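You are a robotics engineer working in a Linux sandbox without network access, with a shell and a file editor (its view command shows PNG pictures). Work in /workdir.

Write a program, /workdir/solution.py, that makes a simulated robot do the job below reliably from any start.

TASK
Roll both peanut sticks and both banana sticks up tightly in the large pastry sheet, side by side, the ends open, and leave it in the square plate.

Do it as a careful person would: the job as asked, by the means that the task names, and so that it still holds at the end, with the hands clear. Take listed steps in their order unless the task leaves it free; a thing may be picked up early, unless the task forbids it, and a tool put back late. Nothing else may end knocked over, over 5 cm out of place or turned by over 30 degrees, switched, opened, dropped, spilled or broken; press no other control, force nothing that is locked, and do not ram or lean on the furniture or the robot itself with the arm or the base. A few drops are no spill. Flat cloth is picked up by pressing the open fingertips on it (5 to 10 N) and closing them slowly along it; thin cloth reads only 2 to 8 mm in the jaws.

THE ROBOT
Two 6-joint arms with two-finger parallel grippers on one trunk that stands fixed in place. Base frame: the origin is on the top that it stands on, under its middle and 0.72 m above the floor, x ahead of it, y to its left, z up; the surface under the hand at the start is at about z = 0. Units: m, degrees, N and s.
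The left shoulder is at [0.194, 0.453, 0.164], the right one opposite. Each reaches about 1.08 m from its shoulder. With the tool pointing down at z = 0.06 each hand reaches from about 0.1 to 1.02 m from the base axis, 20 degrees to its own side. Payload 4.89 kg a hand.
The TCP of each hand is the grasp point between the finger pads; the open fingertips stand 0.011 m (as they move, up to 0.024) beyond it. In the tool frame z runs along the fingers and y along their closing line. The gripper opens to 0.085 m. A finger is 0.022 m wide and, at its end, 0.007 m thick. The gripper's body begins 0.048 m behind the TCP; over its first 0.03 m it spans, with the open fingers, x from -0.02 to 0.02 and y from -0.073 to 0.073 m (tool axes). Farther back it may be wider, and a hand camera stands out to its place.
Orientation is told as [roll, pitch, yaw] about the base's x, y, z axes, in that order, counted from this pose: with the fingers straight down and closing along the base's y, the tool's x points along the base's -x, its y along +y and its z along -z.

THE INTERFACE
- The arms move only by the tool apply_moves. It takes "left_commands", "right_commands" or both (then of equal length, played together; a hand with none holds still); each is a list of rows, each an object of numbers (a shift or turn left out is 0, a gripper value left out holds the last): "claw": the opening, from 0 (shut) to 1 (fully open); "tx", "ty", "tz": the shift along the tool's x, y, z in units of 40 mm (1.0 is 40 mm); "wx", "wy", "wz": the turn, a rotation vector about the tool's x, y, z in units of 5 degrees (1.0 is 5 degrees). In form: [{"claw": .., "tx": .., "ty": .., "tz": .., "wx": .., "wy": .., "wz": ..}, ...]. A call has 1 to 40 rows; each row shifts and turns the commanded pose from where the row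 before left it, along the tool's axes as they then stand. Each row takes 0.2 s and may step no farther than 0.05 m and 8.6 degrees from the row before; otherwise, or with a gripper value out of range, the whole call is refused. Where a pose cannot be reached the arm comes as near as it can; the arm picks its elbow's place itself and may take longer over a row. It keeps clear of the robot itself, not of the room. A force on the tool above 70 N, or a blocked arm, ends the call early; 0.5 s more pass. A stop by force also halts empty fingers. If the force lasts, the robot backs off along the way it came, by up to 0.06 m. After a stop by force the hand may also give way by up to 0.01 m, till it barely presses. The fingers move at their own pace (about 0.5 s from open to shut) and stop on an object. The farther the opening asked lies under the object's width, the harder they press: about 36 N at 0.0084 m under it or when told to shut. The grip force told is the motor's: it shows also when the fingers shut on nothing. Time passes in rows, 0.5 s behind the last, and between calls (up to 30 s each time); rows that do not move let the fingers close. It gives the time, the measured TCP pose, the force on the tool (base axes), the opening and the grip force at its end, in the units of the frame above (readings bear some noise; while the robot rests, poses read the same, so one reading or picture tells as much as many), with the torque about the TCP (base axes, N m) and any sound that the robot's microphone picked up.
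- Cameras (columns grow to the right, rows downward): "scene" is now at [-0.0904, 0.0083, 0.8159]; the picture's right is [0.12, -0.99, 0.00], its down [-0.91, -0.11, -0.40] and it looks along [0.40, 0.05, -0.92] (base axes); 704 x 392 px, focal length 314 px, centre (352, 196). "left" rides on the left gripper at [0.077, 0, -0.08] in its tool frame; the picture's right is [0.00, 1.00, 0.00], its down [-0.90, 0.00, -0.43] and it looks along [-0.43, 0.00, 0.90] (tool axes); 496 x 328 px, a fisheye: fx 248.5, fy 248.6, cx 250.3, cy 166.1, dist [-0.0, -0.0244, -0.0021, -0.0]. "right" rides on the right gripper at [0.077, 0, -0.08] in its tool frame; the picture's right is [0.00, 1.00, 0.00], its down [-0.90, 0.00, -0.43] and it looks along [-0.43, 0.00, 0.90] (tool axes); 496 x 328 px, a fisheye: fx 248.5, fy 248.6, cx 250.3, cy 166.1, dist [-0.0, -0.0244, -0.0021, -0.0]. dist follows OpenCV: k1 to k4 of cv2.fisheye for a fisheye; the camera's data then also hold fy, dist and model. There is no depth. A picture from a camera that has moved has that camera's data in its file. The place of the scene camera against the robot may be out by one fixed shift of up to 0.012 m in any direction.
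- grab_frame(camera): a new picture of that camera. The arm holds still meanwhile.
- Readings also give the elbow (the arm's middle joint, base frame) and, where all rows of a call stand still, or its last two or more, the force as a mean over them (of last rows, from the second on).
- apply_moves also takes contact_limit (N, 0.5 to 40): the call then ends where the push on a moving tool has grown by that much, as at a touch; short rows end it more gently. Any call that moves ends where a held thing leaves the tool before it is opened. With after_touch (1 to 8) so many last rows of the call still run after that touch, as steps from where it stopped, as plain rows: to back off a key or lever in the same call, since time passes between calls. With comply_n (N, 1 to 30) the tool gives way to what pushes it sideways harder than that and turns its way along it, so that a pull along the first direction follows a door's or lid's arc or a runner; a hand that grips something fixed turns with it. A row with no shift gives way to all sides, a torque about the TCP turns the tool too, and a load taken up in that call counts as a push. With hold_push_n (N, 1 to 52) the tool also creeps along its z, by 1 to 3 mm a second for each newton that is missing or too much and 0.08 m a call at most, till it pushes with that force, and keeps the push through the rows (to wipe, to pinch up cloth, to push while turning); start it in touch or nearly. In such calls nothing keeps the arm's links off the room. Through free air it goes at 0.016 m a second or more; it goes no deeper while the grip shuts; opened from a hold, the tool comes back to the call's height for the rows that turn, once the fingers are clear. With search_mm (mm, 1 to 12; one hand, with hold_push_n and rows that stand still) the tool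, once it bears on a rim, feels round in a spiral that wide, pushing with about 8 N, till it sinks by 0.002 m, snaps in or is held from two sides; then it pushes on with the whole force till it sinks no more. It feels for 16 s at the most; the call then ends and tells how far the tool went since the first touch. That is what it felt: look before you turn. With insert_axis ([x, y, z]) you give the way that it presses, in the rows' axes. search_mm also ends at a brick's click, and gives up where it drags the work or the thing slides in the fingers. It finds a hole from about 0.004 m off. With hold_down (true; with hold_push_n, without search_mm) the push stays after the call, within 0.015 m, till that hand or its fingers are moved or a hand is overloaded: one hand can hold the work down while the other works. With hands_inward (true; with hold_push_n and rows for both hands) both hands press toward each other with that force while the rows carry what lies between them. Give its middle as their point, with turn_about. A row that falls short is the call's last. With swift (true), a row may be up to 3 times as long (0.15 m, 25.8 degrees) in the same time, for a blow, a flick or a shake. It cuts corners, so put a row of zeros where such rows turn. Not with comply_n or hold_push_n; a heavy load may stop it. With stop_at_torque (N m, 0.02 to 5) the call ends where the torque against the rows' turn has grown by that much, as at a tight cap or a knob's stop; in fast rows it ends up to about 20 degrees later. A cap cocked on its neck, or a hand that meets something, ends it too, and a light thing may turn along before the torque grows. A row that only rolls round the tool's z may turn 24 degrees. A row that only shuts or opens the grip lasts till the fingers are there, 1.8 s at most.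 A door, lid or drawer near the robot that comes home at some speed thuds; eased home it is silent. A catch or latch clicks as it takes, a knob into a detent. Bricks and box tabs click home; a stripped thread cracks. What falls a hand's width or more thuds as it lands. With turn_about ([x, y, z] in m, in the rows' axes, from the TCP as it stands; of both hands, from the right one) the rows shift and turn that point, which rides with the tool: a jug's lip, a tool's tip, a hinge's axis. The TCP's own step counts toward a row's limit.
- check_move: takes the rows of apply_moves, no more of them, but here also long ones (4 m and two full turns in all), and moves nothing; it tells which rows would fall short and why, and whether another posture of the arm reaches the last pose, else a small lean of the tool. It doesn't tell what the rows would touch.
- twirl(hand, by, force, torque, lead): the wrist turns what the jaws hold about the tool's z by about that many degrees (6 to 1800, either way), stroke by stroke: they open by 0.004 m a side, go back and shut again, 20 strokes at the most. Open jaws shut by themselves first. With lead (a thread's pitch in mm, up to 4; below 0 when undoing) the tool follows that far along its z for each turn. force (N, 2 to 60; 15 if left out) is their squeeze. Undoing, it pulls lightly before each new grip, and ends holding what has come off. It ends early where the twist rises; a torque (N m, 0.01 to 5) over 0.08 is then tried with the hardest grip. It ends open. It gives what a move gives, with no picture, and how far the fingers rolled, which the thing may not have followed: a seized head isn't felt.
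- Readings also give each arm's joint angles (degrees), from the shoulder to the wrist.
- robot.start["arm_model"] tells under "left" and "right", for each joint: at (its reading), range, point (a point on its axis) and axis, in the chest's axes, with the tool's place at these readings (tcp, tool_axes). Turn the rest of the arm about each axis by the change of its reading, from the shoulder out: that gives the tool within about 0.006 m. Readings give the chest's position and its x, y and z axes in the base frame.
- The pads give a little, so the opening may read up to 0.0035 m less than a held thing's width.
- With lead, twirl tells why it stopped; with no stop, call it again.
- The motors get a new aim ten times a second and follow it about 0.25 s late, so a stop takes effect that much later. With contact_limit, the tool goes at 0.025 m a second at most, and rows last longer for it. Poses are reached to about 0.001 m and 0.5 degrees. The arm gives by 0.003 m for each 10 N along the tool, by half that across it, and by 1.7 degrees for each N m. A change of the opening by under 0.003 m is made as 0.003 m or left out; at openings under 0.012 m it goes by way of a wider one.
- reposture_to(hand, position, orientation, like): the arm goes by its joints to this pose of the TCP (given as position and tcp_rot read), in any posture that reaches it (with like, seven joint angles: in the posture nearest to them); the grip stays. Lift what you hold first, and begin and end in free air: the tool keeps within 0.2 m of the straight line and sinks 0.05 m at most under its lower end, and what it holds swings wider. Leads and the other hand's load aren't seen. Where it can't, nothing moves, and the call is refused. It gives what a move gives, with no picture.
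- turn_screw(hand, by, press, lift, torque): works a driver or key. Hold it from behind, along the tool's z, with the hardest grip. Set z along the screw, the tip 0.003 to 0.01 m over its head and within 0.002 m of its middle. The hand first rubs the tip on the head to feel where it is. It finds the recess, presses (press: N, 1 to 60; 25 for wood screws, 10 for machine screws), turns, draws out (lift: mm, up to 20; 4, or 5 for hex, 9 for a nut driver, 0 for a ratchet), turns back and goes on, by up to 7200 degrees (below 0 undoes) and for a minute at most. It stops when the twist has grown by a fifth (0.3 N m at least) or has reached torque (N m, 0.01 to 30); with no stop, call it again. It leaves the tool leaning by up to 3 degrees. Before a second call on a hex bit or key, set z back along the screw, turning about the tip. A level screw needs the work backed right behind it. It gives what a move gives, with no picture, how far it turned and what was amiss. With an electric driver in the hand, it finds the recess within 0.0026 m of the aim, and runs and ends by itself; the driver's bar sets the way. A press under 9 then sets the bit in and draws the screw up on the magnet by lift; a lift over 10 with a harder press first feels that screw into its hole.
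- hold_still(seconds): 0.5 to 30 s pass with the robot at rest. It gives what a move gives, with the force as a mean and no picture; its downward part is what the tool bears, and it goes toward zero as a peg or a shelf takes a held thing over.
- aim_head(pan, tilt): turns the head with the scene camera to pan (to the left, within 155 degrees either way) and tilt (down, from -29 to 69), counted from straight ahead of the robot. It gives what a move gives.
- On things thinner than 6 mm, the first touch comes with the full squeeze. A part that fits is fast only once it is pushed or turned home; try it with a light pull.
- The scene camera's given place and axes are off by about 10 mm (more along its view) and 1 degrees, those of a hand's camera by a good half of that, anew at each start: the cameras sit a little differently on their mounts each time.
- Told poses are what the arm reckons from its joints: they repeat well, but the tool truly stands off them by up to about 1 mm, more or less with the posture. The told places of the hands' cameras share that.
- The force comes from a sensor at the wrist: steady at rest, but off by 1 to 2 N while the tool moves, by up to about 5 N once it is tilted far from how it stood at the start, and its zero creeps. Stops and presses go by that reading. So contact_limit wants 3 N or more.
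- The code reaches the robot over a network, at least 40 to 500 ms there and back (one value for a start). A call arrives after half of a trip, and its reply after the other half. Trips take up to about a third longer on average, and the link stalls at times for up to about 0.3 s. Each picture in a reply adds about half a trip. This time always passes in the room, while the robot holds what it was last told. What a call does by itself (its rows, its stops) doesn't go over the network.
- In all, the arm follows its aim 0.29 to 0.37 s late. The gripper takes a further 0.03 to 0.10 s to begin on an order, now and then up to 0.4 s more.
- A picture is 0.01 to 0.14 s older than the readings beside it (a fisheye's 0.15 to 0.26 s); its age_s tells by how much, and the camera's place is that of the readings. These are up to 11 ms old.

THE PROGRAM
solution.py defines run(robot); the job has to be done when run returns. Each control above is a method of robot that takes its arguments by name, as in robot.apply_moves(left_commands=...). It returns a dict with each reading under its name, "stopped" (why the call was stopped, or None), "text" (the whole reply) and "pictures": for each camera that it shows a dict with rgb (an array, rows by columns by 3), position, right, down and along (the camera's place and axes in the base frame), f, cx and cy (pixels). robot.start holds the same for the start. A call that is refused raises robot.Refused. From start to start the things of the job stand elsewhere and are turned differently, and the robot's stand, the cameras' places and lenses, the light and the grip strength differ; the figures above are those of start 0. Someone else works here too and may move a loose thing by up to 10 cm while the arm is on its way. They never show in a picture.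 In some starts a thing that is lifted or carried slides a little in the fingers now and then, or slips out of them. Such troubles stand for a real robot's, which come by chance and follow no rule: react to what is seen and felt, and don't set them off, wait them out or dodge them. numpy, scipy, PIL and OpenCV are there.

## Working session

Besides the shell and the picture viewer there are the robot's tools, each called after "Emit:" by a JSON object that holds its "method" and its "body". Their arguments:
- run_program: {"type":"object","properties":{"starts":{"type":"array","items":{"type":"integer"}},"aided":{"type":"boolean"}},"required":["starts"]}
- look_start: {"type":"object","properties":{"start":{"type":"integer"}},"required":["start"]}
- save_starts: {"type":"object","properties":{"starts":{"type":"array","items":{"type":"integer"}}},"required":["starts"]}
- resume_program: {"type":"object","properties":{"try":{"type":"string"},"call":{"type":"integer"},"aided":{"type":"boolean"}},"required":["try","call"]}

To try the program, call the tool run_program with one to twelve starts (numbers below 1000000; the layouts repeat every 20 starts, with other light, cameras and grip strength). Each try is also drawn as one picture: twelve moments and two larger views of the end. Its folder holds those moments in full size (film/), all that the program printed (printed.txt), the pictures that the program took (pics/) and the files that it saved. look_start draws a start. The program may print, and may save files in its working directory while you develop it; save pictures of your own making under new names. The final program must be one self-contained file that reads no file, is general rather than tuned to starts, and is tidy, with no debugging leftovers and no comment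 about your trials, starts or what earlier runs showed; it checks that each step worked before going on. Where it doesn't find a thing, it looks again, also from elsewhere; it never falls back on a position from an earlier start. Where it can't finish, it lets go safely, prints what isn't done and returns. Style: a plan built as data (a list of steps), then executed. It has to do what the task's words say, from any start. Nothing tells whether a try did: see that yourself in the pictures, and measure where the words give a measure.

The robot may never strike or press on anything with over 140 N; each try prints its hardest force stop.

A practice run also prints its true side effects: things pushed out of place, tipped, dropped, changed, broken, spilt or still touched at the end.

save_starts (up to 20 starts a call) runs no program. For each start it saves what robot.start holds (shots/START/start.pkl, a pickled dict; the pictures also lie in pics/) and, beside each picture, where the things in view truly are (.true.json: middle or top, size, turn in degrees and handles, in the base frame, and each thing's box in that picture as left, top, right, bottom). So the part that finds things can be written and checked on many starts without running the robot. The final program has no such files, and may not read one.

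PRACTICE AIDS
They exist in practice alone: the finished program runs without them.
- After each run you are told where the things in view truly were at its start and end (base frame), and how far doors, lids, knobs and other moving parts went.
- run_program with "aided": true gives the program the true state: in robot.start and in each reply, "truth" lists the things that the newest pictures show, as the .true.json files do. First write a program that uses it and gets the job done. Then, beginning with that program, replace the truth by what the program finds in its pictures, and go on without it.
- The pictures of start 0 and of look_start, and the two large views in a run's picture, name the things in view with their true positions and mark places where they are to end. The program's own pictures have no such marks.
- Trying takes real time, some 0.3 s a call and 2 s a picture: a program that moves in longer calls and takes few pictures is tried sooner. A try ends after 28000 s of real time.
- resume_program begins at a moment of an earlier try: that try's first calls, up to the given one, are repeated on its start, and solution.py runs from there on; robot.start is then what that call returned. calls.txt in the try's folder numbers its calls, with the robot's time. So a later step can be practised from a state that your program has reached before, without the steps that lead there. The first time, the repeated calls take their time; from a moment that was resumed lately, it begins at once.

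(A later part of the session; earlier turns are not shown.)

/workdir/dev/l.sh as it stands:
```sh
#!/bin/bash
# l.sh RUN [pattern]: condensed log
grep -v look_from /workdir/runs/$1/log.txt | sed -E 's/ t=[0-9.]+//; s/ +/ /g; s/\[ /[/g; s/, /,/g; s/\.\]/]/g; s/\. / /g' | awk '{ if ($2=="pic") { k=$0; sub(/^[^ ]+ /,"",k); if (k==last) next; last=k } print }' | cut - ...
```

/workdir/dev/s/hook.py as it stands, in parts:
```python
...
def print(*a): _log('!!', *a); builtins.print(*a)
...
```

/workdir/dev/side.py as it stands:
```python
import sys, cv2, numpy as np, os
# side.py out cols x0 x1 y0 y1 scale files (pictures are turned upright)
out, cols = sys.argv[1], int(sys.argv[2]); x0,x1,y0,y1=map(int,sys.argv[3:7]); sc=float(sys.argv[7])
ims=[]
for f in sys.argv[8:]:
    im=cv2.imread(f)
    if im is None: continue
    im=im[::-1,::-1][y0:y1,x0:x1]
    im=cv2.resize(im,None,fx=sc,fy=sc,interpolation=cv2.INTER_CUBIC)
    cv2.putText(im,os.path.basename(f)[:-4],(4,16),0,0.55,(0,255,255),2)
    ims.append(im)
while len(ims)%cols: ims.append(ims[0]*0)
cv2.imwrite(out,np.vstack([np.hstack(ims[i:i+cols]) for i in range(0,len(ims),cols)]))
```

```bash
cd /workdir; cp -r dev/s dev/s_066; for s in 500 617; do echo "######## $s"; dev/l.sh 066_start$s 230 | sed -n '/== lay the peanut/,$p' | sed -E 's/r=\[[^]]*\] //'; done
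```

```text
######## 500
== lay the peanut sticks on the sheet call 58
[59] check<look_at left hand would fall short: row 7,8 (row 7: the arm would meet the robot's body; short by 0.022 m and 0.0 degrees; no clear postu
 seen a peanut stick [B(194.1,302.1,4 y0.1 91.8x13.1) B(194.6,342.7,4 y0.3 90.8x13.1)]
[63] check<shift_sticks left hand would fall short: row 2,3,4 (row 2: the arm would meet the robot's body; short by 0.025 m and 2.0 degrees; another pos
[64] check<shift_sticks left hand would fall short: row 3,4 (row 3: the arm would meet the robot's body; short by 0.025 m and 0.0 degrees; another postur
[66] shift_sticks l3 p=[197.8 322.1 49 ] F=[2.9,0.5,-2.6] w=66.0 g=0.0 
[67] descend l5 p=[198.6 321.9 26.8] F=[3.0,0.3,-3.0] w=66.0 g=0.0 
[68] shift_sticks l8 p=[202.8 322.2 32.3] F=[2.3,0.3,-3.5] w=34.7 g=0.1 
[69] squeeze l2 p=[202.7 322.2 32.3] F=[2.1,0.3,-3.3] w=32.5 g=4.7 
[70] try_lift l2 p=[202.5 322.1 40.1] F=[2.8,0.4,-3.9] w=32.5 g=3.9 
[71] shift_sticks l10 p=[190.5 56.7 78 ] F=[3.0,0.5,-4.0] w=32.5 g=4.5 
[72] descend l8 p=[190.5 56.5 37.8] F=[2.9,0.1,-3.5] w=32.5 g=4.6 
[73] shift_sticks l7 p=[189.7 56.9 86.8] F=[2.7,0.6,-3.5] w=38.1 g=0.0 
 seen a peanut stick [B(180.3,63.2,9 y5.7 92.0x15.5) B(181.8,47.6,9 y5.3 92.5x15.6)]
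== lay the banana sticks on them call 76
 seen a banana stick [B(193.7,220.0,4 y0.1 91.6x14.4) B(193.7,260.5,4 y0.1 91.8x14.9)]
[81] shift_sticks l5 p=[192.1 240.3 48.5] F=[2.0,0.3,-1.2] w=66.0 g=0.1 
[82] descend l5 p=[192.5 239.9 26.5] F=[1.8,0.3,-1.4] w=66.0 g=0.0 
[83] shift_sticks l8 p=[194.8 239.8 32.4] F=[1.7,0.4,-2.4] w=34.4 g=0.0 
[84] squeeze l2 p=[194.9 239.8 32.5] F=[1.4,0.0,-1.5] w=31.3 g=4.6 
[85] try_lift l2 p=[194.4 240 40.5] F=[1.8,0.3,-2.2] w=31.3 g=4.5 
[86] shift_sticks l9 p=[183.2 56.7 92.5] F=[1.5,0.3,-2.4] w=31.3 g=5.0 
[87] descend l8 p=[183.8 56.6 53.7] F=[1.8,0.7,-2.2] w=31.3 g=3.9 
[88] shift_sticks l7 p=[183.7 56.5 102.4] F=[1.8,0.3,-2.5] w=37.5 g=0.0 
 seen a banana stick [B(180.7,64.0,25 y5.4 92.5x16.4) B(182.4,47.6,25 y5.1 91.8x16.5)]
== wind the inner flap round the sticks call 91
 seen the sheet's end 74.38
[95] pinch_lip l11 p=[176.5 130.5 36 ] F=[0.2,-0.1,-0.2] w=1.5 g=39.8 
[97] wind l15 p=[186.3 24.4 60.8] F=[0.7,-0.6,0.2] w=1.5 g=39.8 
[98] wind l12 p=[185.4 36 100.4] F=[0.2,-0.5,-0.8] w=14.3 g=0.1 
 seen the pastry [92.62 73.82 0.99]
!! Could not wind the inner flap round the sticks: the inner flap does not lie over the sticks.
[102] let_go l4 p=[194.9 57.5 148.6] F=[0.3,-0.6,-0.4] w=85.3 g=0.1 
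 seen the sheet's end 77.30
[106] pinch_lip l11 p=[175.5 134.2 34.2] F=[0.1,-0.1,-0.2] w=0.0 g=31.6 
!! Could not wind the inner flap round the sticks: the jaws did not get the sheet.
[107] let_go l8 p=[175.4 133.7 109.9] F=[0.6,-0.6,-1.2] w=8.1 g=0.1 
 seen the sheet's end 78.05
[111] pinch_lip l11 p=[176 133.9 34 ] F=[-0.1,0.0,0.1] w=0.0 g=32.2 
!! Could not wind the inner flap round the sticks: the jaws did not get the sheet.
[112] let_go l8 p=[175.7 134.2 109.7] F=[0.2,-0.6,-0.7] w=8.1 g=0.1 
 seen the sheet's end 76.37
[116] pluck l6 p=[177.2 118 32.4] F=[0.2,-0.6,2.0] w=40.3 g=0.8 
[117] pluck l4 p=[178.4 106.2 32.2] F=[-0.3,2.8,3.5] w=40.3 g=1.5 
[118] pluck l8 p=[178.2 112.6 34.1] F=[0.3,-1.8,0.1] w=13.9 g=27.6 
[120] wind l15 p=[183.9 47.5 62.3] F=[0.6,0.0,2.2] w=8.1 g=29.9 
[121] wind l12 p=[182.6 58.6 99.9] F=[0.1,-0.9,-1.0] w=13.6 g=0.1 
 seen the pastry [91.18 65.89 0.99]
!! Could not wind the inner flap round the sticks: the inner flap does not lie over the sticks.
[125] let_go l4 p=[195 58 148.6] F=[0.1,-0.2,-0.5] w=85.3 g=0.0 
!! Not done: wind the inner flap round the sticks; wind the outer flap round them; close the roll on both sides; tighten the roll; find room in the plate; put the roll in the plate; leave the roll tightly closed.
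######## 617
== lay the peanut sticks on the sheet call 46
 seen a peanut stick [B(243.4,253.5,4 y0.5 89.9x13.3) B(243.0,293.9,4 y0.1 90.8x13.2)]
[51] shift_sticks l4 p=[241.9 273.9 48.3] F=[-0.2,0.2,-0.7] w=65.1 g=0.2 
[52] descend l5 p=[241.6 274.1 26.7] F=[-0.2,-0.4,-0.3] w=65.1 g=0.0 
[53] shift_sticks l8 p=[243.4 274.1 31.9] F=[-0.1,-0.1,-0.9] w=34.7 g=0.1 
[54] squeeze l2 p=[243.4 274.1 32 ] F=[0.1,-0.3,-0.5] w=32.4 g=4.3 
[55] try_lift l2 p=[243.6 274.1 39.4] F=[-0.1,-0.5,-1.5] w=32.4 g=4.5 
[56] shift_sticks l10 p=[249 -2.2 77.4] F=[0.1,-0.2,-1.2] w=32.4 g=4.7 
[57] descend l8 p=[249.5 -2.9 37.7] F=[-0.1,0.2,-0.7] w=32.4 g=4.6 
[58] shift_sticks l7 p=[249.2 -2.6 86.6] F=[-0.4,-0.3,-1.0] w=37.8 g=0.1 
 seen a peanut stick [B(248.2,-10.1,9 y-0.0 92.5x15.5) B(248.5,5.5,9 y0.2 91.8x15.6)]
== lay the banana sticks on them call 61
 seen a banana stick [B(242.2,171.0,4 y-0.1 90.8x13.8) B(242.2,211.5,4 y-0.2 90.8x14.6)]
[66] shift_sticks l5 p=[240.9 191.4 48.1] F=[-0.6,0.1,-0.5] w=65.9 g=0.1 
[67] descend l5 p=[240.9 191.5 26.7] F=[-0.4,0.0,-0.7] w=65.9 g=0.1 
[68] shift_sticks l8 p=[242.7 191.3 31.4] F=[-0.7,-0.2,-1.0] w=34.3 g=0.1 
[69] squeeze l2 p=[242.7 191.3 31.5] F=[-0.5,-0.3,-0.7] w=31.2 g=3.2 
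[70] try_lift l2 p=[242.8 191.3 40.1] F=[-0.3,0.2,-1.6] w=31.2 g=3.5 
[71] shift_sticks l9 p=[248.7 -2.6 93.2] F=[-0.3,-0.1,-1.0] w=31.2 g=3.2 
[72] descend l8 p=[250 -2.7 54.2] F=[-0.3,0.2,-1.1] w=31.2 g=3.4 
[73] shift_sticks l7 p=[249.3 -2.2 102.9] F=[-0.2,0.1,-0.8] w=37.8 g=0.2 
 seen a banana stick [B(248.5,5.1,25 y-0.8 91.8x16.0) B(248.5,-11.1,25 y-0.5 91.8x16.1)]
== wind the inner flap round the sticks call 76
 seen the sheet's end 79.00
[80] pinch_lip l11 p=[248.1 75.7 35.6] F=[0.2,0.4,0.4] w=1.2 g=41.6 
[82] wind l15 p=[248.2 -38.9 57.2] F=[3.0,2.2,2.3] w=1.2 g=41.7 
[83] wind l12 p=[248.2 -28 100 ] F=[0.2,-0.1,-0.8] w=14.0 g=0.0 
 seen the pastry [91.00 21.01 0.00]
== wind the outer flap round them call 86
 seen the sheet's end 106.00
[90] scoop l6 p=[248.3 -111.8 35.5] F=[1.4,0.6,0.7] w=21.8 g=0.0 
[91] scoop l14 p=[248.6 -110.3 35.6] F=[2.6,1.7,1.9] w=1.6 g=41.3 
[92] check<wind left hand would fall short: row 12,13 (row 12: the arm would meet the robot's body; short by 0.007 m and 6.0 degrees; another pos
[93] check<wind left hand would fall short: row 12 (row 12: the arm would meet the robot's body; short by 0.01 m and 7.0 degrees; no clear posture
[95] wind l15 p=[248.6 44.6 62.8] F=[-2.7,-0.4,-2.9] w=1.6 g=41.2 
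[96] wind l10 p=[248.1 37.6 98.7] F=[0.2,0.0,-0.3] w=14.4 g=0.0 
 seen the pastry [15.98 72.01 0.00]
== close the roll on both sides call 99
 seen the pastry [15.01 72.01 0.00]
 seen the sheet's end 79.00
[106] pinch_lip l11 p=[248.6 77.2 35.8] F=[0.7,-0.1,0.1] w=0.8 g=41.7 
[108] wind l15 p=[249.2 -40.1 57.7] F=[3.0,1.1,4.3] w=0.0 g=40.2 
[109] wind l12 p=[248.4 -28.2 99.5] F=[0.3,0.1,-0.1] w=14.0 g=0.0 
 seen the pastry [34.02 73.99 0.11]
!! Could not close the roll on both sides: the inner flap does not lie over the sticks.
[113] let_go l4 p=[260.3 -3.2 148 ] F=[0.3,-0.1,-0.2] w=85.0 g=0.0 
 seen the pastry [34.99 73.99 0.11]
 seen the sheet's end 79.01
[120] pinch_lip l11 p=[249.3 76.1 35.2] F=[0.0,0.2,-0.1] w=0.0 g=34.3 
!! Could not close the roll on both sides: the jaws did not get the sheet.
[121] let_go l7 p=[248.5 75.4 109.2] F=[0.2,0.3,-0.2] w=25.0 g=0.1 
 seen the pastry [35.00 72.98 0.11]
 seen the sheet's end 79.00
[128] pinch_lip l11 p=[248.9 76.1 34.5] F=[-0.1,0.0,0.7] w=0.0 g=33.9 
!! Could not close the roll on both sides: the jaws did not get the sheet.
[129] let_go l8 p=[248.8 76.2 110.3] F=[0.2,-0.2,-0.7] w=25.0 g=0.0 
 seen the pastry [35.00 72.99 0.12]
 seen the sheet's end 78.01
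[136] pluck l6 p=[248.8 60.8 32.5] F=[-0.4,0.1,0.1] w=40.2 g=0.0 
[137] pluck l4 p=[248.7 49.5 32 ] F=[0.2,1.4,0.4] w=40.6 g=0.5 
[138] pluck l8 p=[248.6 57.6 33.3] F=[-0.3,10.6,1.2] w=16.4 g=41.8 
[140] wind l15 p=[248.5 56.8 50.1] F=[0.5,11.2,-0.4] w=16.4 g=41.5 stopped in row 3 (left hand): the held thing left the tool; the commanded pose is now the measured one
[141] wind l12 p=[248.8 -17.8 63.5] F=[3.3,1.8,1.5] w=16.4 g=42.5 
[142] wind l12 p=[248.1 -6.5 100.9] F=[0.1,0.1,-0.8] w=17.2 g=11.5 
 seen the pastry [58.01 70.99 0.99]
!! Could not close the roll on both sides: the inner flap does not lie over the sticks.
[146] let_go l4 p=[260.6 -2.5 149 ] F=[0.0,0.1,-0.4] w=85.0 g=0.0 
!! Not done: close the roll on both sides; tighten the roll; find room in the plate; put the roll in the plate; leave the roll tightly closed.
```

```bash
cd /workdir && ls runs/066_start500/*.png runs/066_start617/*.png | grep -v film; python3 dev/side.py /tmp/a.png 4 60 440 20 300 1.0 $(ls runs/066_start500/v*wind_inner*.png | head -4) $(ls runs/066_start617/v*wind_*.png runs/066_start617/v*close*.png | head -8)
```

```text
runs/066_start500/v006_survey.png
runs/066_start500/v009_survey.png
runs/066_start500/v012_survey.png
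runs/066_start500/v015_survey.png
runs/066_start500/v018_survey.png
runs/066_start500/v021_find_filling.png
runs/066_start500/v024_lay_sheet.png
runs/066_start500/v030_lay_sheet.png
runs/066_start500/v036_lay_sheet.png
runs/066_start500/v043_crimp_lip.png
runs/066_start500/v046_lay_sheet.png
runs/066_start500/v052_lay_sheet.png
runs/066_start500/v058_lay_sheet.png
runs/066_start500/v062_lay_pair.png
runs/066_start500/v076_lay_pair.png
runs/066_start500/v079_lay_pair.png
runs/066_start500/v091_lay_pair.png
runs/066_start500/v094_wind_inner_flap.png
runs/066_start500/v101_wind_inner_flap.png
runs/066_start500/v105_wind_inner_flap.png
runs/066_start500/v110_wind_inner_flap.png
runs/066_start500/v115_wind_inner_flap.png
runs/066_start500/v124_wind_inner_flap.png
runs/066_start617/v006_survey.png
runs/066_start617/v009_survey.png
runs/066_start617/v012_survey.png
runs/066_start617/v015_survey.png
runs/066_start617/v018_survey.png
runs/066_start617/v021_find_filling.png
runs/066_start617/v024_lay_sheet.png
runs/066_start617/v030_lay_sheet.png
runs/066_start617/v037_crimp_lip.png
runs/066_start617/v040_lay_sheet.png
runs/066_start617/v046_lay_sheet.png
runs/066_start617/v049_lay_pair.png
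runs/066_start617/v061_lay_pair.png
runs/066_start617/v064_lay_pair.png
runs/066_start617/v076_lay_pair.png
runs/066_start617/v079_wind_inner_flap.png
runs/066_start617/v086_wind_inner_flap.png
runs/066_start617/v089_wind_outer_flap.png
runs/066_start617/v099_wind_outer_flap.png
runs/066_start617/v102_close_roll.png
runs/066_start617/v105_close_roll.png
runs/066_start617/v112_close_roll.png
runs/066_start617/v116_close_roll.png
runs/066_start617/v119_close_roll.png
runs/066_start617/v124_close_roll.png
runs/066_start617/v127_close_roll.png
runs/066_start617/v132_close_roll.png
runs/066_start617/v135_close_roll.png
runs/066_start617/v145_close_roll.png
```

View /tmp/a.png

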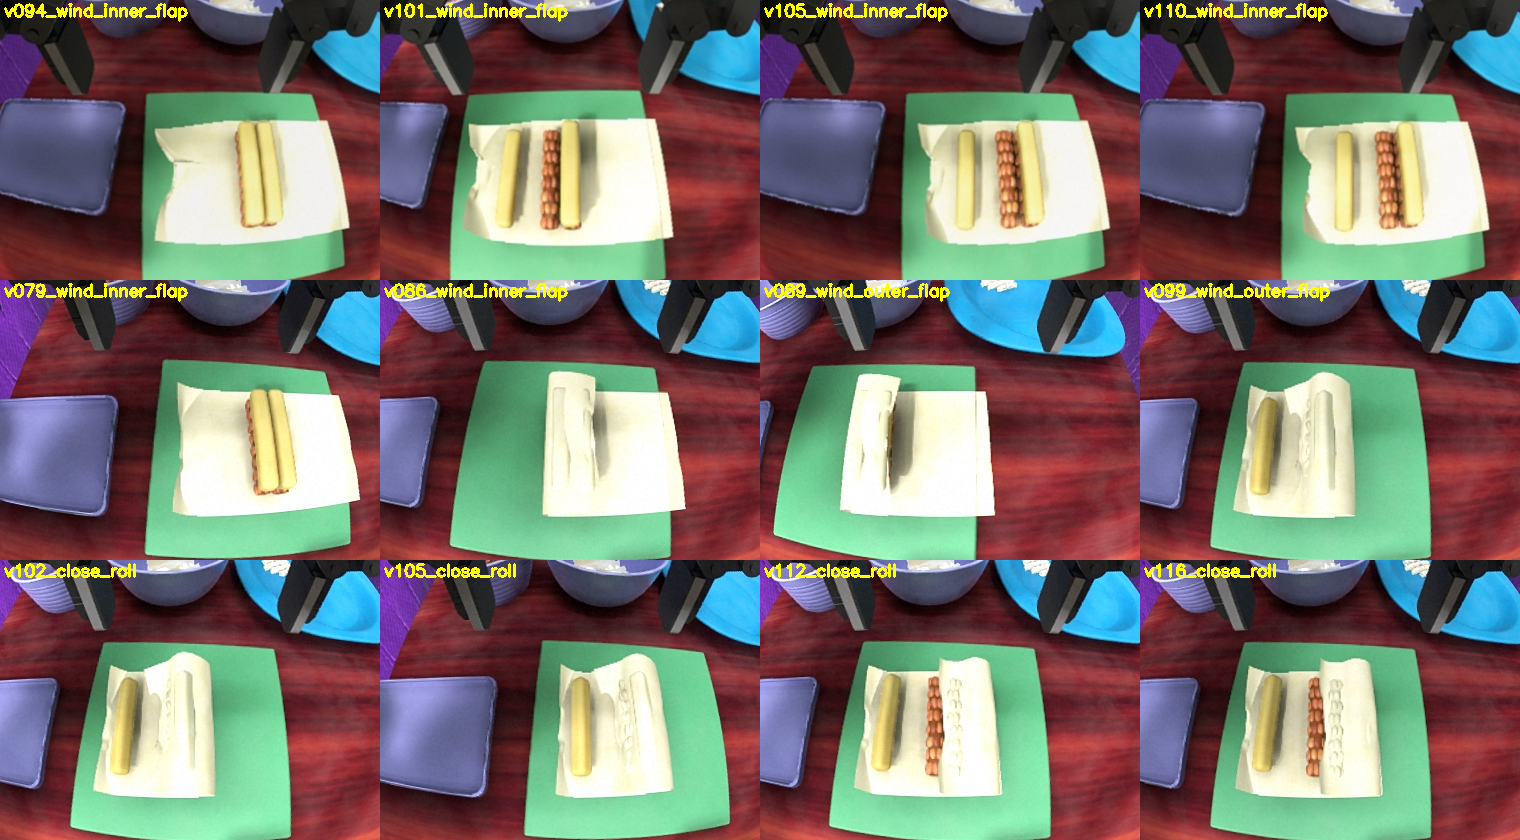

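```bash
cd /workdir && for s in 511 514 606 612; do echo "######## $s"; dev/l.sh 066_start$s 130 | sed -n '/== wind the inner/,$p' | sed -E 's/r=\[[^]]*\] //' | grep -v "check<\|let_go" | head -75; done
```

```text
######## 511
== wind the inner flap round the sticks call 82
 seen the sheet's end 78.00
[86] pinch_lip l11 p=[245.8 125.4 35.3] F=[0.1,0.3,0.2] w=1.1 g=36.0 
[88] wind l15 p=[245.1 10.8 56.9] F=[1.2,2.3,3.4] w=1.1 g=35.9 
[89] wind l12 p=[245.2 22.6 99.8] F=[-0.3,-0.1,-0.4] w=14.0 g=0.1 
 seen the pastry [91.94 80.20 0.99]
!! Could not wind the inner flap round the sticks: the inner flap does not lie over the sticks.
 seen the sheet's end 88.00
[97] pinch_lip l11 p=[245.8 125.9 34.4] F=[-0.4,0.5,0.1] w=1.4 g=5.0 
[99] wind l15 p=[245.2 10.1 57.9] F=[1.2,2.9,7.9] w=1.4 g=4.7 
[100] wind l12 p=[245 21.9 98.8] F=[-0.2,0.3,-0.1] w=13.7 g=0.1 
 seen the pastry [91.93 29.10 0.04]
== wind the outer flap round them call 103
 seen the sheet's end 104.97
[107] scoop l6 p=[244.5 -60.8 34.6] F=[0.5,0.9,1.3] w=22.0 g=0.1 
[108] scoop l14 p=[244.7 -59.6 35.3] F=[0.6,1.4,1.9] w=1.1 g=35.3 
[114] wind l15 p=[246.2 89.1 66 ] F=[-1.8,0.0,-1.3] w=1.1 g=35.7 
[115] wind l8 p=[245.7 87.5 88.8] F=[-0.3,0.4,-0.5] w=40.3 g=0.1 
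 seen the pastry [22.86 42.05 0.00]
== close the roll on both sides call 118
 seen the pastry [22.86 42.06 0.00]
== tighten the roll call 121
[123] clasp_roll l4 p=[205.1 44.6 67.9] F=[-0.3,0.6,0.0] w=56.5 g=0.0 
[124] descend l8 p=[205.6 45 41.8] F=[-0.3,1.2,2.0] w=56.5 g=1.1 stopped in row 8 (left hand): the force on the t
!! Could not tighten the roll: something is in the way of the fingers.
 seen a closed roll B(244.1,57.2,38 y-0.5 121.0x64.1)
[130] clasp_roll l4 p=[205.6 54.3 64 ] F=[-0.8,0.6,0.2] w=70.6 g=0.1 
[131] descend l8 p=[206 54.3 27.7] F=[-0.6,0.6,0.2] w=70.6 g=0.1 
[132] clasp_roll l8 p=[206 47.3 35.1] F=[0.1,0.5,-0.9] w=44.3 g=0.6 stopped in row 8 (left hand): the held thing
[133] clasp_roll l2 p=[206.1 47.3 35.3] F=[0.0,0.6,0.1] w=37.1 g=3.4 
[134] release_roll l6 p=[205.4 49.7 78.9] F=[-0.2,0.4,-0.5] w=59.8 g=0.0 
[136] clasp_roll l4 p=[285.7 54.3 64.1] F=[-0.3,0.7,-0.1] w=70.9 g=0.0 
[137] descend l8 p=[285.6 54.1 28.5] F=[-0.5,0.5,0.0] w=70.9 g=0.1 
[138] clasp_roll l8 p=[285.6 47.5 34.4] F=[-0.3,0.6,-0.4] w=46.1 g=0.3 
[139] clasp_roll l2 p=[285.6 47.5 34.5] F=[-0.4,0.8,-0.4] w=39.2 g=0.2 
[140] release_roll l6 p=[285.5 49.3 78.8] F=[-0.4,0.5,-1.1] w=60.1 g=0.2 
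== find room in the plate call 140
 seen the plate [B(476.4,-150.7,4 y2.5 269.6x269.6) <2333>]
 landing B(473.6,-153.4,4 y-46.0 0.0x0.0)
== put the roll in the plate call 143
 seen a closed roll B(233.7,36.1,38 y160.3 108.2x97.8)
[147] clasp_roll l4 p=[230.7 27.7 64.3] F=[0.0,0.2,0.3] w=68.0 g=0.1 
[148] descend l7 p=[231.1 28.2 42 ] F=[-1.3,0.6,3.5] w=67.0 g=1.4 stopped in row 7 (left hand): the force on th
!! Could not put the roll in the plate: something is in the way of the fingers.
 seen a closed roll B(232.8,36.0,38 y160.7 107.1x96.1)
[153] clasp_roll l3 p=[232.6 36.7 58.6] F=[-0.8,0.4,0.1] w=85.3 g=0.0 
[154] descend l7 p=[234.7 36.1 24.6] F=[-0.6,0.5,0.3] w=85.3 g=0.1 
[155] clasp_roll l11 p=[233.4 36.2 36.2] F=[-0.7,0.5,-1.0] w=45.4 g=0.1 
[156] clasp_roll l2 p=[233.4 36.3 37.7] F=[-0.2,1.7,1.1] w=37.1 g=7.1 
[157] squeeze l2 p=[233.3 36.3 36.3] F=[-0.4,0.2,-1.1] w=36.0 g=6.9 
[158] try_lift l2 p=[233.5 36.1 44.7] F=[-0.6,0.6,-1.2] w=36.0 g=7.0 
[159] carry_roll l12 p=[473.4 -155 81.4] F=[-0.5,0.5,-1.1] w=36.0 g=6.2 
[161] carry_roll l1 p=[473.1 -153.5 64.1] F=[-0.6,0.3,-0.6] w=36.0 g=6.1 
[162] descend l7 p=[474.2 -153.1 33.4] F=[-0.7,0.5,0.2] w=35.3 g=3.7 
[163] release_roll l7 p=[475.5 -151.2 78.8] F=[-0.4,0.3,-0.7] w=60.1 g=0.0 
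 seen a closed roll B(482.2,-145.6,34 y62.3 105.8x102.5)
== leave the roll tightly closed call 172
 seen a closed roll B(487.9,-145.3,34 y48.2 100.7x112.0)
!! Could not leave the roll tightly closed: the roll has come open.
 seen a closed roll B(482.1,-146.6,34 y63.7 104.2x103.2)
!! Could not leave the roll tightly closed: the roll lies too wide open for the jaws.
 seen a closed roll B(494.0,-135.1,34 y132.9 102.3x128.5)
!! Could not leave the roll tightly closed: the roll lies too wide open for the jaws.
!! Not done: leave the roll tightly closed.
######## 514
== wind the inner flap round the sticks call 76
 seen the sheet's end 81.92
[80] pinch_lip l11 p=[204 36.4 35.6] F=[0.3,0.4,0.1] w=1.0 g=44.7 
[82] wind l15 p=[209.1 -79.1 57.2] F=[0.9,-0.3,0.1] w=1.0 g=44.8 
[83] wind l12 p=[208.4 -68.1 99.6] F=[0.5,-0.6,-0.6] w=14.0 g=0.1 
 seen the pastry [91.01 22.69 0.00]
== wind the outer flap round them call 86
 seen the sheet's end 104.94
[90] scoop l6 p=[213 -149.9 34.4] F=[0.7,0.0,0.6] w=22.4 g=0.1 
[91] scoop l14 p=[213 -149.4 35.4] F=[0.9,0.3,-0.2] w=1.0 g=44.7 
[95] wind l15 p=[205 3.4 63 ] F=[-0.3,-1.7,0.4] w=1.0 g=44.7 
[96] wind l10 p=[204.9 -3.8 99.1] F=[0.4,-0.1,-0.2] w=13.6 g=0.0 
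 seen the pastry [21.16 28.27 0.00]
== close the roll on both sides call 99
 seen the pastry [21.23 28.17 0.00]
== tighten the roll call 102
[104] clasp_roll l4 p=[167.2 -47.4 67 ] F=[0.3,0.0,0.2] w=56.3 g=0.0 
[105] descend l8 p=[168.4 -48 32.2] F=[0.3,-0.2,0.2] w=56.3 g=0.1 
[106] clasp_roll l4 p=[167.3 -44.9 34.8] F=[0.3,-0.3,-0.3] w=45.5 g=0.1 
[107] clasp_roll l2 p=[167.3 -44.9 34.8] F=[0.5,-0.1,-0.2] w=35.7 g=0.1 
[108] release_roll l6 p=[167.3 -42.8 78.9] F=[0.0,0.0,-0.4] w=60.5 g=0.1 
[110] clasp_roll l4 p=[247.4 -43.8 68.4] F=[0.5,0.1,0.4] w=56.3 g=0.0 
[111] descend l8 p=[247.6 -44.1 31.7] F=[0.2,0.3,0.8] w=56.3 g=0.1 
[112] clasp_roll l4 p=[247.7 -40.9 34.9] F=[0.1,0.3,-0.3] w=45.5 g=0.0 
[113] clasp_roll l2 p=[247.7 -41 34.9] F=[0.0,0.2,-0.4] w=38.8 g=0.1 
[114] release_roll l6 p=[247.4 -38.8 79.1] F=[0.1,0.2,-0.4] w=59.8 g=0.1 
== find room in the plate call 114
 seen the plate [B(426.4,-251.2,4 y2.3 270.1x270.1) <2342>]
 landing B(423.6,-253.9,4 y-46.2 0.0x0.0)
== put the roll in the plate call 117
 seen a closed roll B(209.8,-40.1,38 y2.2 129.0x44.6)
[121] clasp_roll l3 p=[207.7 -43.9 68 ] F=[0.3,-0.1,0.2] w=53.2 g=0.0 
[122] descend l7 p=[208.2 -44.3 34.2] F=[0.5,-0.1,0.3] w=53.2 g=0.1 
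[123] clasp_roll l3 p=[207.7 -42.5 36.7] F=[0.3,0.1,-0.4] w=45.1 g=0.0 
[124] clasp_roll l2 p=[207.7 -42.5 36.8] F=[0.4,0.2,0.0] w=34.7 g=2.9 
[125] squeeze l2 p=[207.6 -42.5 36.8] F=[0.2,0.1,0.1] w=34.7 g=2.8 
[126] squeeze l4 p=[207.6 -42.4 36.9] F=[0.4,0.2,0.4] w=35.3 g=0.6 
[127] squeeze l4 p=[207.5 -42.4 36.5] F=[0.3,0.1,-0.2] w=32.9 g=12.0 
!! Could not put the roll in the plate: the jaws close too far.
 seen a closed roll B(202.0,-18.9,38 y3.0 113.5x99.7)
[132] clasp_roll l4 p=[201.9 -18.4 57.7] F=[0.4,-0.4,0.5] w=84.7 g=0.0 
[133] descend l7 p=[202.7 -18.6 25.1] F=[0.4,-0.6,0.8] w=84.7 g=0.3 
[134] clasp_roll l11 p=[201.6 -18.9 36.4] F=[0.2,0.2,-0.2] w=45.8 g=0.1 
[135] clasp_roll l2 p=[201.6 -19.1 37.3] F=[0.1,0.4,0.3] w=38.8 g=0.4 
[136] squeeze l2 p=[200.9 -19.9 37.3] F=[0.5,0.6,-0.3] w=35.3 g=0.0 
[137] squeeze l4 p=[201 -19.9 37.3] F=[0.5,0.8,-0.1] w=34.3 g=1.4 
[138] squeeze l4 p=[201 -19.9 37.3] F=[0.6,0.8,0.0] w=34.3 g=3.4 
[139] try_lift l2 p=[201.8 -20.4 44.4] F=[0.0,-0.2,-0.9] w=34.3 g=3.4 
[140] carry_roll l13 p=[423.2 -253.7 85 ] F=[0.1,-0.1,-0.6] w=34.3 g=3.4 
[142] carry_roll l4 p=[423.4 -253.3 173.2] F=[0.6,-0.2,-1.0] w=34.3 g=3.2 
[144] carry_roll l3 p=[423.8 -253.9 63.4] F=[0.1,0.0,-0.3] w=34.3 g=3.0 
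[145] descend l7 p=[423.7 -253.4 33 ] F=[0.4,0.1,0.8] w=32.9 g=0.0 
[146] release_roll l7 p=[425.1 -251.9 79.1] F=[0.2,0.1,-0.4] w=60.5 g=0.0 
 seen a closed roll B(409.6,-224.9,34 y172.0 101.2x110.1)
!! Could not put the roll in the plate: a closed roll is not to be seen.
 seen a closed roll B(410.0,-224.9,34 y171.9 101.4x110.1)
!! Could not put the roll in the plate: a closed roll is not to be seen.
 seen a closed roll B(410.0,-225.0,34 y169.8 102.3x110.7)
!! Could not put the roll in the plate: a closed roll is not to be seen.
 seen a closed roll B(410.1,-225.0,34 y170.0 102.1x110.5)
!! Could not put the roll in the plate: a closed roll is not to be seen.
!! Not done: put the roll in the plate; leave the roll tightly closed.
######## 606
== wind the inner flap round the sticks call 82
 seen the sheet's end 90.66
[86] pinch_lip l11 p=[251.4 61.8 34.7] F=[-0.2,0.4,0.8] w=0.0 g=32.4 
!! Could not wind the inner flap round the sticks: the jaws did not get the sheet.
 seen the sheet's end 85.84
[91] pinch_lip l11 p=[250.4 61.4 34.7] F=[-0.5,0.7,0.4] w=0.0 g=39.4 
!! Could not wind the inner flap round the sticks: the jaws did not get the sheet.
 seen the sheet's end 80.81
[96] pinch_lip l11 p=[250.6 61.5 33.9] F=[0.3,-0.1,0.1] w=1.6 g=44.9 
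[98] wind l15 p=[235.9 -52.5 57.4] F=[-0.6,2.1,-0.2] w=0.8 g=44.7 
[99] wind l12 p=[237.4 -40.9 99.5] F=[0.2,-0.2,0.3] w=14.0 g=0.0 
 seen the pastry [77.60 23.55 0.00]
== wind the outer flap round them call 102
 seen the sheet's end 89.31
[106] scoop l6 p=[228.7 -107.9 34.3] F=[-0.9,0.7,0.6] w=22.4 g=0.1 
[107] scoop l14 p=[228.9 -106.6 35.5] F=[-1.3,1.6,0.1] w=1.2 g=45.0 
[109] wind l15 p=[244.5 17.5 60.2] F=[3.2,-2.7,2.0] w=1.2 g=45.0 
[110] wind l12 p=[242.5 6.3 100.1] F=[-0.6,-0.5,0.4] w=13.7 g=0.1 
 seen the pastry [23.34 28.78 0.00]
== close the roll on both sides call 113
 seen the pastry [23.28 28.78 0.00]
== tighten the roll call 116
[118] clasp_roll l4 p=[200.5 -14 67.4] F=[-0.2,0.3,1.1] w=56.0 g=0.0 
[119] descend l8 p=[200.4 -13.8 31.7] F=[-0.8,0.0,0.5] w=56.0 g=0.1 
[120] clasp_roll l4 p=[200.8 -11.3 34.2] F=[-0.6,0.0,0.8] w=45.6 g=0.1 
[121] clasp_roll l2 p=[200.7 -11 35.1] F=[-0.7,-0.1,0.6] w=38.4 g=0.2 
[122] release_roll l6 p=[200.9 -8 78.5] F=[-0.1,-0.4,0.0] w=60.5 g=0.0 
[124] clasp_roll l4 p=[279.9 -23.6 67.8] F=[0.3,-0.4,1.1] w=56.4 g=0.1 
[125] descend l8 p=[279.8 -23.9 31.5] F=[-0.4,0.1,0.6] w=56.4 g=0.0 
[126] clasp_roll l4 p=[280.1 -21.3 33.9] F=[-0.3,-0.4,0.5] w=45.2 g=0.0 
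[127] clasp_roll l2 p=[279.8 -21.1 35.1] F=[-0.1,-0.4,0.2] w=37.2 g=0.4 
[128] release_roll l6 p=[280.1 -19 78.7] F=[0.0,-0.1,-0.1] w=60.1 g=0.0 
== find room in the plate call 128
 seen the plate [B(476.5,-201.1,4 y2.6 268.8x268.8) <2281>]
 landing B(473.8,-203.7,4 y-46.1 0.0x0.0)
== put the roll in the plate call 131
 seen a closed roll B(240.3,-11.2,38 y173.9 124.0x50.6)
[135] clasp_roll l3 p=[240.7 -17.8 67.8] F=[-0.3,-0.1,0.9] w=53.2 g=0.0 
[136] descend l7 p=[240 -17.1 34.2] F=[-0.5,0.2,0.4] w=53.2 g=0.1 
[137] clasp_roll l3 p=[239.7 -15.9 36.4] F=[-0.3,0.4,0.3] w=45.6 g=0.0 
[138] clasp_roll l2 p=[239.7 -15.9 36.4] F=[-0.2,0.1,0.2] w=38.0 g=0.3 
[139] squeeze l2 p=[239.7 -15.9 36.2] F=[-0.2,0.2,0.0] w=34.8 g=1.1 
[140] squeeze l4 p=[239.7 -15.9 36 ] F=[-0.4,0.0,0.1] w=34.8 g=3.2 
[141] try_lift l2 p=[240.3 -16.2 44.3] F=[-0.6,0.7,-1.2] w=34.8 g=3.0 
[142] carry_roll l12 p=[474.1 -203.2 82.9] F=[-0.4,-0.1,-0.5] w=34.5 g=1.2 
[144] carry_roll l1 p=[473.9 -203.6 63.5] F=[-0.3,0.2,-0.3] w=34.5 g=1.5 
[145] descend l7 p=[473.8 -203.2 33.3] F=[-0.4,0.4,-0.5] w=34.5 g=0.9 
[146] release_roll l7 p=[475.1 -201.4 78.9] F=[-0.5,0.0,0.0] w=60.1 g=0.0 
 seen a closed roll B(493.0,-178.1,34 y131.8 112.7x106.2)
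 seen a closed roll B(493.2,-175.4,34 y132.1 111.5x108.4)
!! Could not put the roll in the plate: the roll does not lie in the plate.
 seen a closed roll B(492.9,-174.8,34 y132.4 110.5x108.8)
!! Could not put the roll in the plate: the roll lies too wide open for the jaws.
 seen a closed roll B(492.9,-174.8,34 y132.4 110.5x108.7)
!! Could not put the roll in the plate: the roll lies too wide open for the jaws.
 seen a closed roll B(492.9,-174.8,34 y132.2 110.5x108.8)
!! Could not put the roll in the plate: the roll lies too wide open for the jaws.
 seen a closed roll B(492.9,-174.8,34 y132.4 110.5x108.7)
!! Could not put the roll in the plate: the roll lies too wide open for the jaws.
!! Not done: put the roll in the plate; leave the roll tightly closed.
######## 612
== wind the inner flap round the sticks call 82
 seen the sheet's end 77.01
[86] pinch_lip l11 p=[272.6 65.5 35.2] F=[0.3,-0.2,-0.1] w=1.3 g=35.6 
[88] wind l15 p=[269.7 -46.4 57.1] F=[-0.3,-0.7,-2.4] w=1.3 g=35.2 
[89] wind l12 p=[270 -35.8 99.5] F=[0.4,-0.9,-1.0] w=13.4 g=0.1 
 seen the pastry [85.35 29.65 0.00]
== wind the outer flap round them call 92
 seen the sheet's end 98.51
[96] scoop l6 p=[269.1 -113 34.8] F=[-0.3,-0.8,-0.7] w=22.1 g=0.1 
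[97] scoop l14 p=[268.7 -112.7 36.3] F=[0.1,-0.8,-1.4] w=1.3 g=36.0 
[99] wind l15 p=[272.3 31.2 58.9] F=[0.6,0.5,1.4] w=1.3 g=36.3 
[100] wind l12 p=[272.4 20.5 99.8] F=[0.6,-0.5,-0.6] w=14.1 g=0.1 
 seen the pastry [21.49 30.69 0.00]
== close the roll on both sides call 103
 seen the pastry [21.53 30.67 0.00]
== tighten the roll call 106
[108] clasp_roll l4 p=[231 -13.8 67.9] F=[0.7,-0.3,-0.5] w=56.3 g=0.1 
[109] descend l8 p=[231.2 -13.8 31.8] F=[0.1,-0.5,-0.2] w=56.3 g=0.2 
[110] clasp_roll l4 p=[231.9 -10.9 34.7] F=[0.4,-0.2,-0.6] w=45.1 g=0.1 
[111] clasp_roll l2 p=[231.9 -10.9 34.7] F=[0.0,-0.6,-0.1] w=38.4 g=0.4 
[112] release_roll l6 p=[230.4 -8.9 79.1] F=[0.2,-0.1,-0.4] w=60.5 g=0.2 
[114] clasp_roll l4 p=[310.6 -15.8 68.2] F=[0.3,-0.2,-0.6] w=56.3 g=0.0 
[115] descend l8 p=[310.5 -16.1 32 ] F=[0.4,-0.4,-0.3] w=56.3 g=0.0 
[116] clasp_roll l4 p=[311 -12.8 34.8] F=[0.3,-0.6,-0.6] w=45.4 g=0.1 
[117] clasp_roll l2 p=[311 -12.9 34.9] F=[0.2,-0.8,-0.4] w=35.5 g=1.0 
[118] release_roll l6 p=[310.9 -11 78.9] F=[0.3,-0.3,-1.0] w=60.5 g=0.1 
== find room in the plate call 118
 seen the plate [B(481.4,-201.2,4 y2.5 269.1x269.1) <2350>]
 landing B(478.2,-204.2,4 y-46.8 0.0x0.0)
== put the roll in the plate call 121
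 seen a closed roll B(270.7,-10.1,38 y173.7 129.8x49.4)
[125] clasp_roll l3 p=[270.3 -13.5 68.8] F=[0.2,-0.9,-0.1] w=54.4 g=0.1 
[126] descend l7 p=[270.6 -13.4 34.4] F=[0.4,-0.2,-0.4] w=54.4 g=0.1 
[127] clasp_roll l4 p=[270.6 -11.8 36.9] F=[-0.2,-0.6,-0.2] w=45.4 g=0.1 
[128] clasp_roll l2 p=[270.6 -11.9 37 ] F=[0.1,-0.6,-0.1] w=35.5 g=0.3 
[129] squeeze l2 p=[270.6 -11.9 37 ] F=[0.1,-0.4,0.0] w=35.2 g=0.7 
[130] squeeze l4 p=[271.3 -12.1 38.7] F=[0.0,-2.3,2.8] w=34.9 g=6.0 
[131] try_lift l2 p=[270.4 -11.7 44.9] F=[0.3,-0.6,-1.8] w=34.9 g=5.8 
[132] carry_roll l12 p=[477.4 -204.3 83.1] F=[0.5,-0.5,-0.4] w=33.6 g=0.0 stopped in row 12 (left hand): the hel
[134] carry_roll l1 p=[478 -203.5 63.6] F=[0.2,-0.1,-0.4] w=33.6 g=0.0 
[135] descend l7 p=[477.9 -204.6 44.3] F=[-0.1,-0.9,0.4] w=33.6 g=0.6 stopped in row 7 (left hand): the force on
[136] release_roll l6 p=[480.2 -202.4 78.5] F=[-0.2,-0.5,-0.8] w=59.5 g=0.1 
 seen a closed roll B(467.3,-177.8,34 y147.2 107.9x138.6)
 seen a closed roll B(460.3,-190.1,34 y61.9 110.6x115.1)
== leave the roll tightly closed call 142
 seen a closed roll B(470.6,-177.4,34 y148.2 108.9x143.2)
!! Could not leave the roll tightly closed: the roll has come open.
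 seen a closed roll B(465.4,-176.9,34 y146.9 107.6x138.1)
!! Could not leave the roll tightly closed: the roll lies too wide open for the jaws.
 seen a closed roll B(465.7,-177.2,34 y146.9 108.4x138.1)
!! Could not leave the roll tightly closed: the roll lies too wide open for the jaws.
!! Not done: leave the roll tightly closed.
```

```bash
cd /workdir && for d in runs/0[3-6]*; do [ -f $d/log.txt ] || continue; if grep -q "== bring the arms" $d/log.txt; then echo "$(basename $d) $(grep -c 'press the sticks' $d/log.txt) | $(grep 'seen the pastry' $d/log.txt | sed -E 's/.*\[(.*)\]/\1/' | awk '{printf "%.0f/%.0f/%.1f ", $1,$2,$3}' | cut -c1-60) | $(grep 'seen the sheet.s end' $d/log.txt | awk '{printf "%.0f ", $NF}' | cut -c1-20)| $(grep '^!!' $d/log.txt | sed -E 's/!! Could not //; s/the //g' | cut -c1-28 | head -3 | tr '\n' ';')"; fi; done; python3 -c "import mujoco" 2>&1; nproc
```

```text
042_start2 1 | 88/23/0.0  | | wind outer flap round them: ;wind outer flap round them: ;wind outer flap round them: ;
042_start3 1 | 93/23/0.0 22/32/0.0  | | !! The roll lies in plate.;
044_start111 1 | 95/23/0.0 22/30/0.0  | | !! The roll lies in plate.;
044_start128 1 | 93/22/0.0 24/29/0.0  | | !! The roll lies in plate.;
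044_start200 1 | 96/22/0.0 20/33/0.0  | | !! The roll lies in plate.;
044_start204 1 | 96/23/0.0 21/30/0.0  | | !! The roll lies in plate.;
044_start207 1 | 91/27/0.2 22/32/0.0  | | !! The roll lies in plate.;
044_start213 1 | 89/27/0.1 23/28/0.0  | | !! The roll lies in plate.;
044_start214 1 | 93/21/0.0 93/20/0.0 19/30/0.0  | | wind outer flap round them: ;!! The roll lies in plate.;
044_start215 1 | 95/23/0.0 21/29/0.0  | | !! The roll lies in plate.;
046_start15 1 | 95/23/0.0 21/32/0.0  | | !! The roll lies in plate.;
046_start301 1 | 92/24/0.0 22/32/0.0  | | !! The roll lies in plate.;
046_start305 1 | 95/24/0.0 19/34/0.0  | | !! The roll lies in plate.;
046_start306 1 | 98/26/0.2 21/32/0.0  | | put roll in plate: roll does;put roll in plate: something;!! The roll lies in plate.;
046_start309 1 | 97/26/0.2 21/35/0.0  | | !! The roll lies in plate.;
046_start310 1 | 93/25/0.0 21/29/0.0  | | !! The roll lies in plate.;
046_start312 1 | 94/23/0.0 23/28/0.0  | | !! The roll lies in plate.;
046_start4 1 | 96/23/0.0 22/29/0.0  | | !! The roll lies in plate.;
049_start15 1 | 99/25/0.3 21/30/0.0  | | !! The roll lies in plate.;
049_start306 1 | 99/26/0.4 22/33/0.0  | | !! The roll lies in plate.;
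049_start312 1 | 98/26/0.2 22/34/0.0  | | !! The roll lies in plate.;
049_start402 1 | 94/30/0.7 94/30/0.7 94/30/0.7 94/30/0.7 94/30/0.7 94/30/0.7  | | crimp a lip into hanging end;crimp a lip into hanging end;wind inner flap round sticks;
049_start408 1 | 97/22/0.3 19/70/0.0  | | leave roll tightly closed: r;leave roll tightly closed: r;!! Not done: leave roll tigh;
049_start416 1 | 102/67/1.0 102/28/0.5 19/36/0.0  | | wind inner flap round sticks;!! The roll lies in plate.;
049_start417 1 | 101/70/1.0 101/70/1.0 101/23/0.1 21/30/0.0  | | wind inner flap round sticks;!! The roll lies in plate.;
049_start419 1 | 100/24/0.2 24/29/0.0  | | wind outer flap round them: ;!! The roll lies in plate.;
050_start402 1 | 89/24/0.0 23/24/0.0 23/24/0.0  | 76 102 | !! The roll lies in plate.;
050_start408 1 | 95/24/0.0 20/34/0.0 20/34/0.0  | 75 110 | !! The roll lies in plate.;
050_start416 1 | 87/25/0.0 22/29/0.0 23/29/0.0  | 74 102 | !! The roll lies in plate.;
050_start417 1 | 95/24/0.0 22/31/0.0 23/31/0.0  | 77 110 | !! The roll lies in plate.;
050_start422 1 | 95/23/0.0 23/30/0.0 23/31/0.0  | 75 110 | !! The roll lies in plate.;
050_start435 1 | 95/75/0.9 96/75/1.0 96/39/0.9 96/31/1.0 24/34/0.0 24/34/0.0  | 76 82 81 41 110 | wind inner flap round sticks;wind inner flap round sticks;wind inner flap round sticks;
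052_start15 1 | 91/21/0.0 21/29/0.0 21/29/0.0  | 79 106 | !! The roll lies in plate.;
052_start306 1 | 92/21/0.0 22/28/0.0 22/28/0.0  | 78 104 | !! The roll lies in plate.;
052_start312 1 | 91/20/0.0 23/26/0.0 23/26/0.0  | 80 105 | !! The roll lies in plate.;
052_start402 1 | 91/21/0.0 20/27/0.0 20/26/0.0  | 80 105 | !! The roll lies in plate.;
052_start416 1 | 89/24/0.0 21/28/0.0 21/28/0.0  | 76 104 | !! The roll lies in plate.;
052_start417 1 | 91/22/0.0 20/29/0.0 20/29/0.0  | 83 105 | !! The roll lies in plate.;
052_start419 1 | 92/21/0.0 21/30/0.0 21/30/0.0  | 81 106 | !! The roll lies in plate.;
052_start435 1 | 92/23/0.0 21/28/0.0 21/28/0.0  | 81 105 | !! The roll lies in plate.;
053_start500 1 | 92/76/1.0 93/21/0.0 20/27/0.0 20/27/0.0  | 81 81 105 | wind inner flap round sticks;!! The roll lies in plate.;
053_start501 1 | 92/23/0.0 21/29/0.0 21/29/0.0  | 81 105 | !! The roll lies in plate.;
053_start503 1 | 92/79/1.0 92/79/1.0 92/78/1.0 90/19/0.1 90/21/0.2 30/26/0.0  | 88 88 88 88 102 101 | wind inner flap round sticks;wind inner flap round sticks;wind inner flap round sticks;
053_start504 1 | 93/20/0.0 22/27/0.0 22/27/0.0  | 78 105 | !! The roll lies in plate.;
053_start505 1 | 90/21/0.0 20/28/0.0 20/28/0.0  | 80 106 | !! The roll lies in plate.;
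053_start507 1 | 90/21/0.0 20/33/0.0 20/34/0.0  | 79 105 | !! The roll lies in plate.;
053_start508 1 | 92/22/0.0 21/30/0.0 21/30/0.0  | 79 105 | !! The roll lies in plate.;
053_start509 1 | 92/23/0.0 22/29/0.0 22/28/0.0  | 80 105 | !! The roll lies in plate.;
053_start510 1 | 92/24/0.0 22/31/0.0 22/31/0.0  | 76 106 | !! The roll lies in plate.;
053_start511 1 | 91/23/0.0 21/27/0.0 21/27/0.0  | 81 104 | leave roll tightly closed: r;leave roll tightly closed: r;!! Not done: leave roll tigh;
053_start513 1 | 91/23/0.0 21/30/0.0 21/30/0.0  | 82 105 | !! The roll lies in plate.;
053_start514 1 | 91/20/0.0 22/27/0.0 22/27/0.0  | 85 105 | put roll in plate: roll slip;put roll in plate: a closed ;put roll in plate: a closed ;
066_start500 0 | 93/74/1.0 91/66/1.0  | 74 77 78 76 | wind inner flap round sticks;wind inner flap round sticks;wind inner flap round sticks;
066_start503 0 | 92/22/0.0 22/24/0.0 22/24/0.1  | 81 105 | crimp a lip into hanging end;!! The roll lies in plate.;
066_start511 0 | 92/80/1.0 92/29/0.0 23/42/0.0 23/42/0.0  | 78 88 105 | wind inner flap round sticks;tighten roll: something is i;put roll in plate: something;
066_start514 0 | 91/23/0.0 21/28/0.0 21/28/0.0  | 82 105 | put roll in plate: jaws clos;put roll in plate: a closed ;put roll in plate: a closed ;
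066_start602 0 | 90/20/0.0 22/30/0.0 22/31/0.0  | 77 105 | !! The roll lies in plate.;
066_start606 0 | 78/24/0.0 23/29/0.0 23/29/0.0  | 91 86 81 89 | wind inner flap round sticks;wind inner flap round sticks;put roll in plate: roll does;
066_start612 0 | 85/30/0.0 21/31/0.0 22/31/0.0  | 77 99 | leave roll tightly closed: r;leave roll tightly closed: r;leave roll tightly closed: r;
066_start615 0 | 92/20/0.0 23/26/0.0 22/26/0.0  | 80 106 | !! The roll lies in plate.;
066_start616 0 | 92/21/0.0 23/29/0.0 23/29/0.0  | 77 105 | !! The roll lies in plate.;
066_start617 0 | 91/21/0.0 16/72/0.0 15/72/0.0 34/74/0.1 35/74/0.1 35/73/0.1  | 79 106 79 79 79 78 | close roll on both sides: in;close roll on both sides: ja;close roll on both sides: ja;
066_start618 0 | 92/20/0.0 22/27/0.0 22/27/0.0  | 79 105 | !! The roll lies in plate.;
066_start619 0 | 91/21/0.0 23/27/0.0 23/27/0.0  | 79 106 | !! The roll lies in plate.;
2
```

```bash
cd /tmp && python3 -c "import mujoco; print(mujoco.__version__)"; python3 -c "import numba; print(numba.__version__)"; which gcc g++ cc clang; ls /workdir /workdir/dev; ls /workdir/runs | awk -F_ '{print $1}' | uniq -c | tr '\n' ' '
```

```text
3.10.0
/workdir:
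__pycache__
dev
pics
runs
shots
solution.py
start0
view

/workdir/dev:
b.sh
brief.py
cam.py
e1.py
e10.py
e11.py
e12.py
e13.py
e14.py
e15.py
e16.py
e17.py
e18.py
e19.py
e2.py
e20.py
e21.py
e22.py
e23.py
e24.py
e25.py
e26.py
e27.py
e28.py
e29.py
e3.py
e4.py
e5.py
e6.py
e7.py
e8.py
e9.py
ends.sh
endview.py
g1.py
g2.py
g3.py
g4.py
g5.py
g6.py
g7.py
l.sh
last.sh
lib.py
lip.py
log.sh
mk.sh
ops.py
p
pile.py
r.py
s
s_046
s_050
s_053
s_066
sheet.py
side.py
stk.py
sum.py
tm.py
two.sh
v.sh
      1 002       1 003       1 004       1 005       1 006       1 007       1 008       1 009       1 010       1 011       1 012       1 013       1 014       1 015       1 016       1 017       1 018       1 019       1 020       1 021       1 022       3 023      12 024       1 025      12 026       1 027      12 028       2 029       1 030       1 031       9 032       1 033       1 034       1 035       1 036       1 037       8 038       6 039       2 042       1 043       8 044       1 045       8 046       1 047       1 048       8 049       6 050       1 051       8 052      12 053       1 054       1 055       1 056       1 057       1 058       1 059       1 060       1 061       1 062       1 063       1 064       1 065      12 066 Traceback (most recent call last):
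  File "<string>", line 1, in <module>
    import numba; print(numba.__version__)
    ^^^^^^^^^^^^
ModuleNotFoundError: No module named 'numba'
which: no gcc in (/usr/local/sbin:/usr/local/bin:/usr/sbin:/usr/bin:/sbin:/bin)
which: no g++ in (/usr/local/sbin:/usr/local/bin:/usr/sbin:/usr/bin:/sbin:/bin)
which: no cc in (/usr/local/sbin:/usr/local/bin:/usr/sbin:/usr/bin:/sbin:/bin)
which: no clang in (/usr/local/sbin:/usr/local/bin:/usr/sbin:/usr/bin:/sbin:/bin)
```

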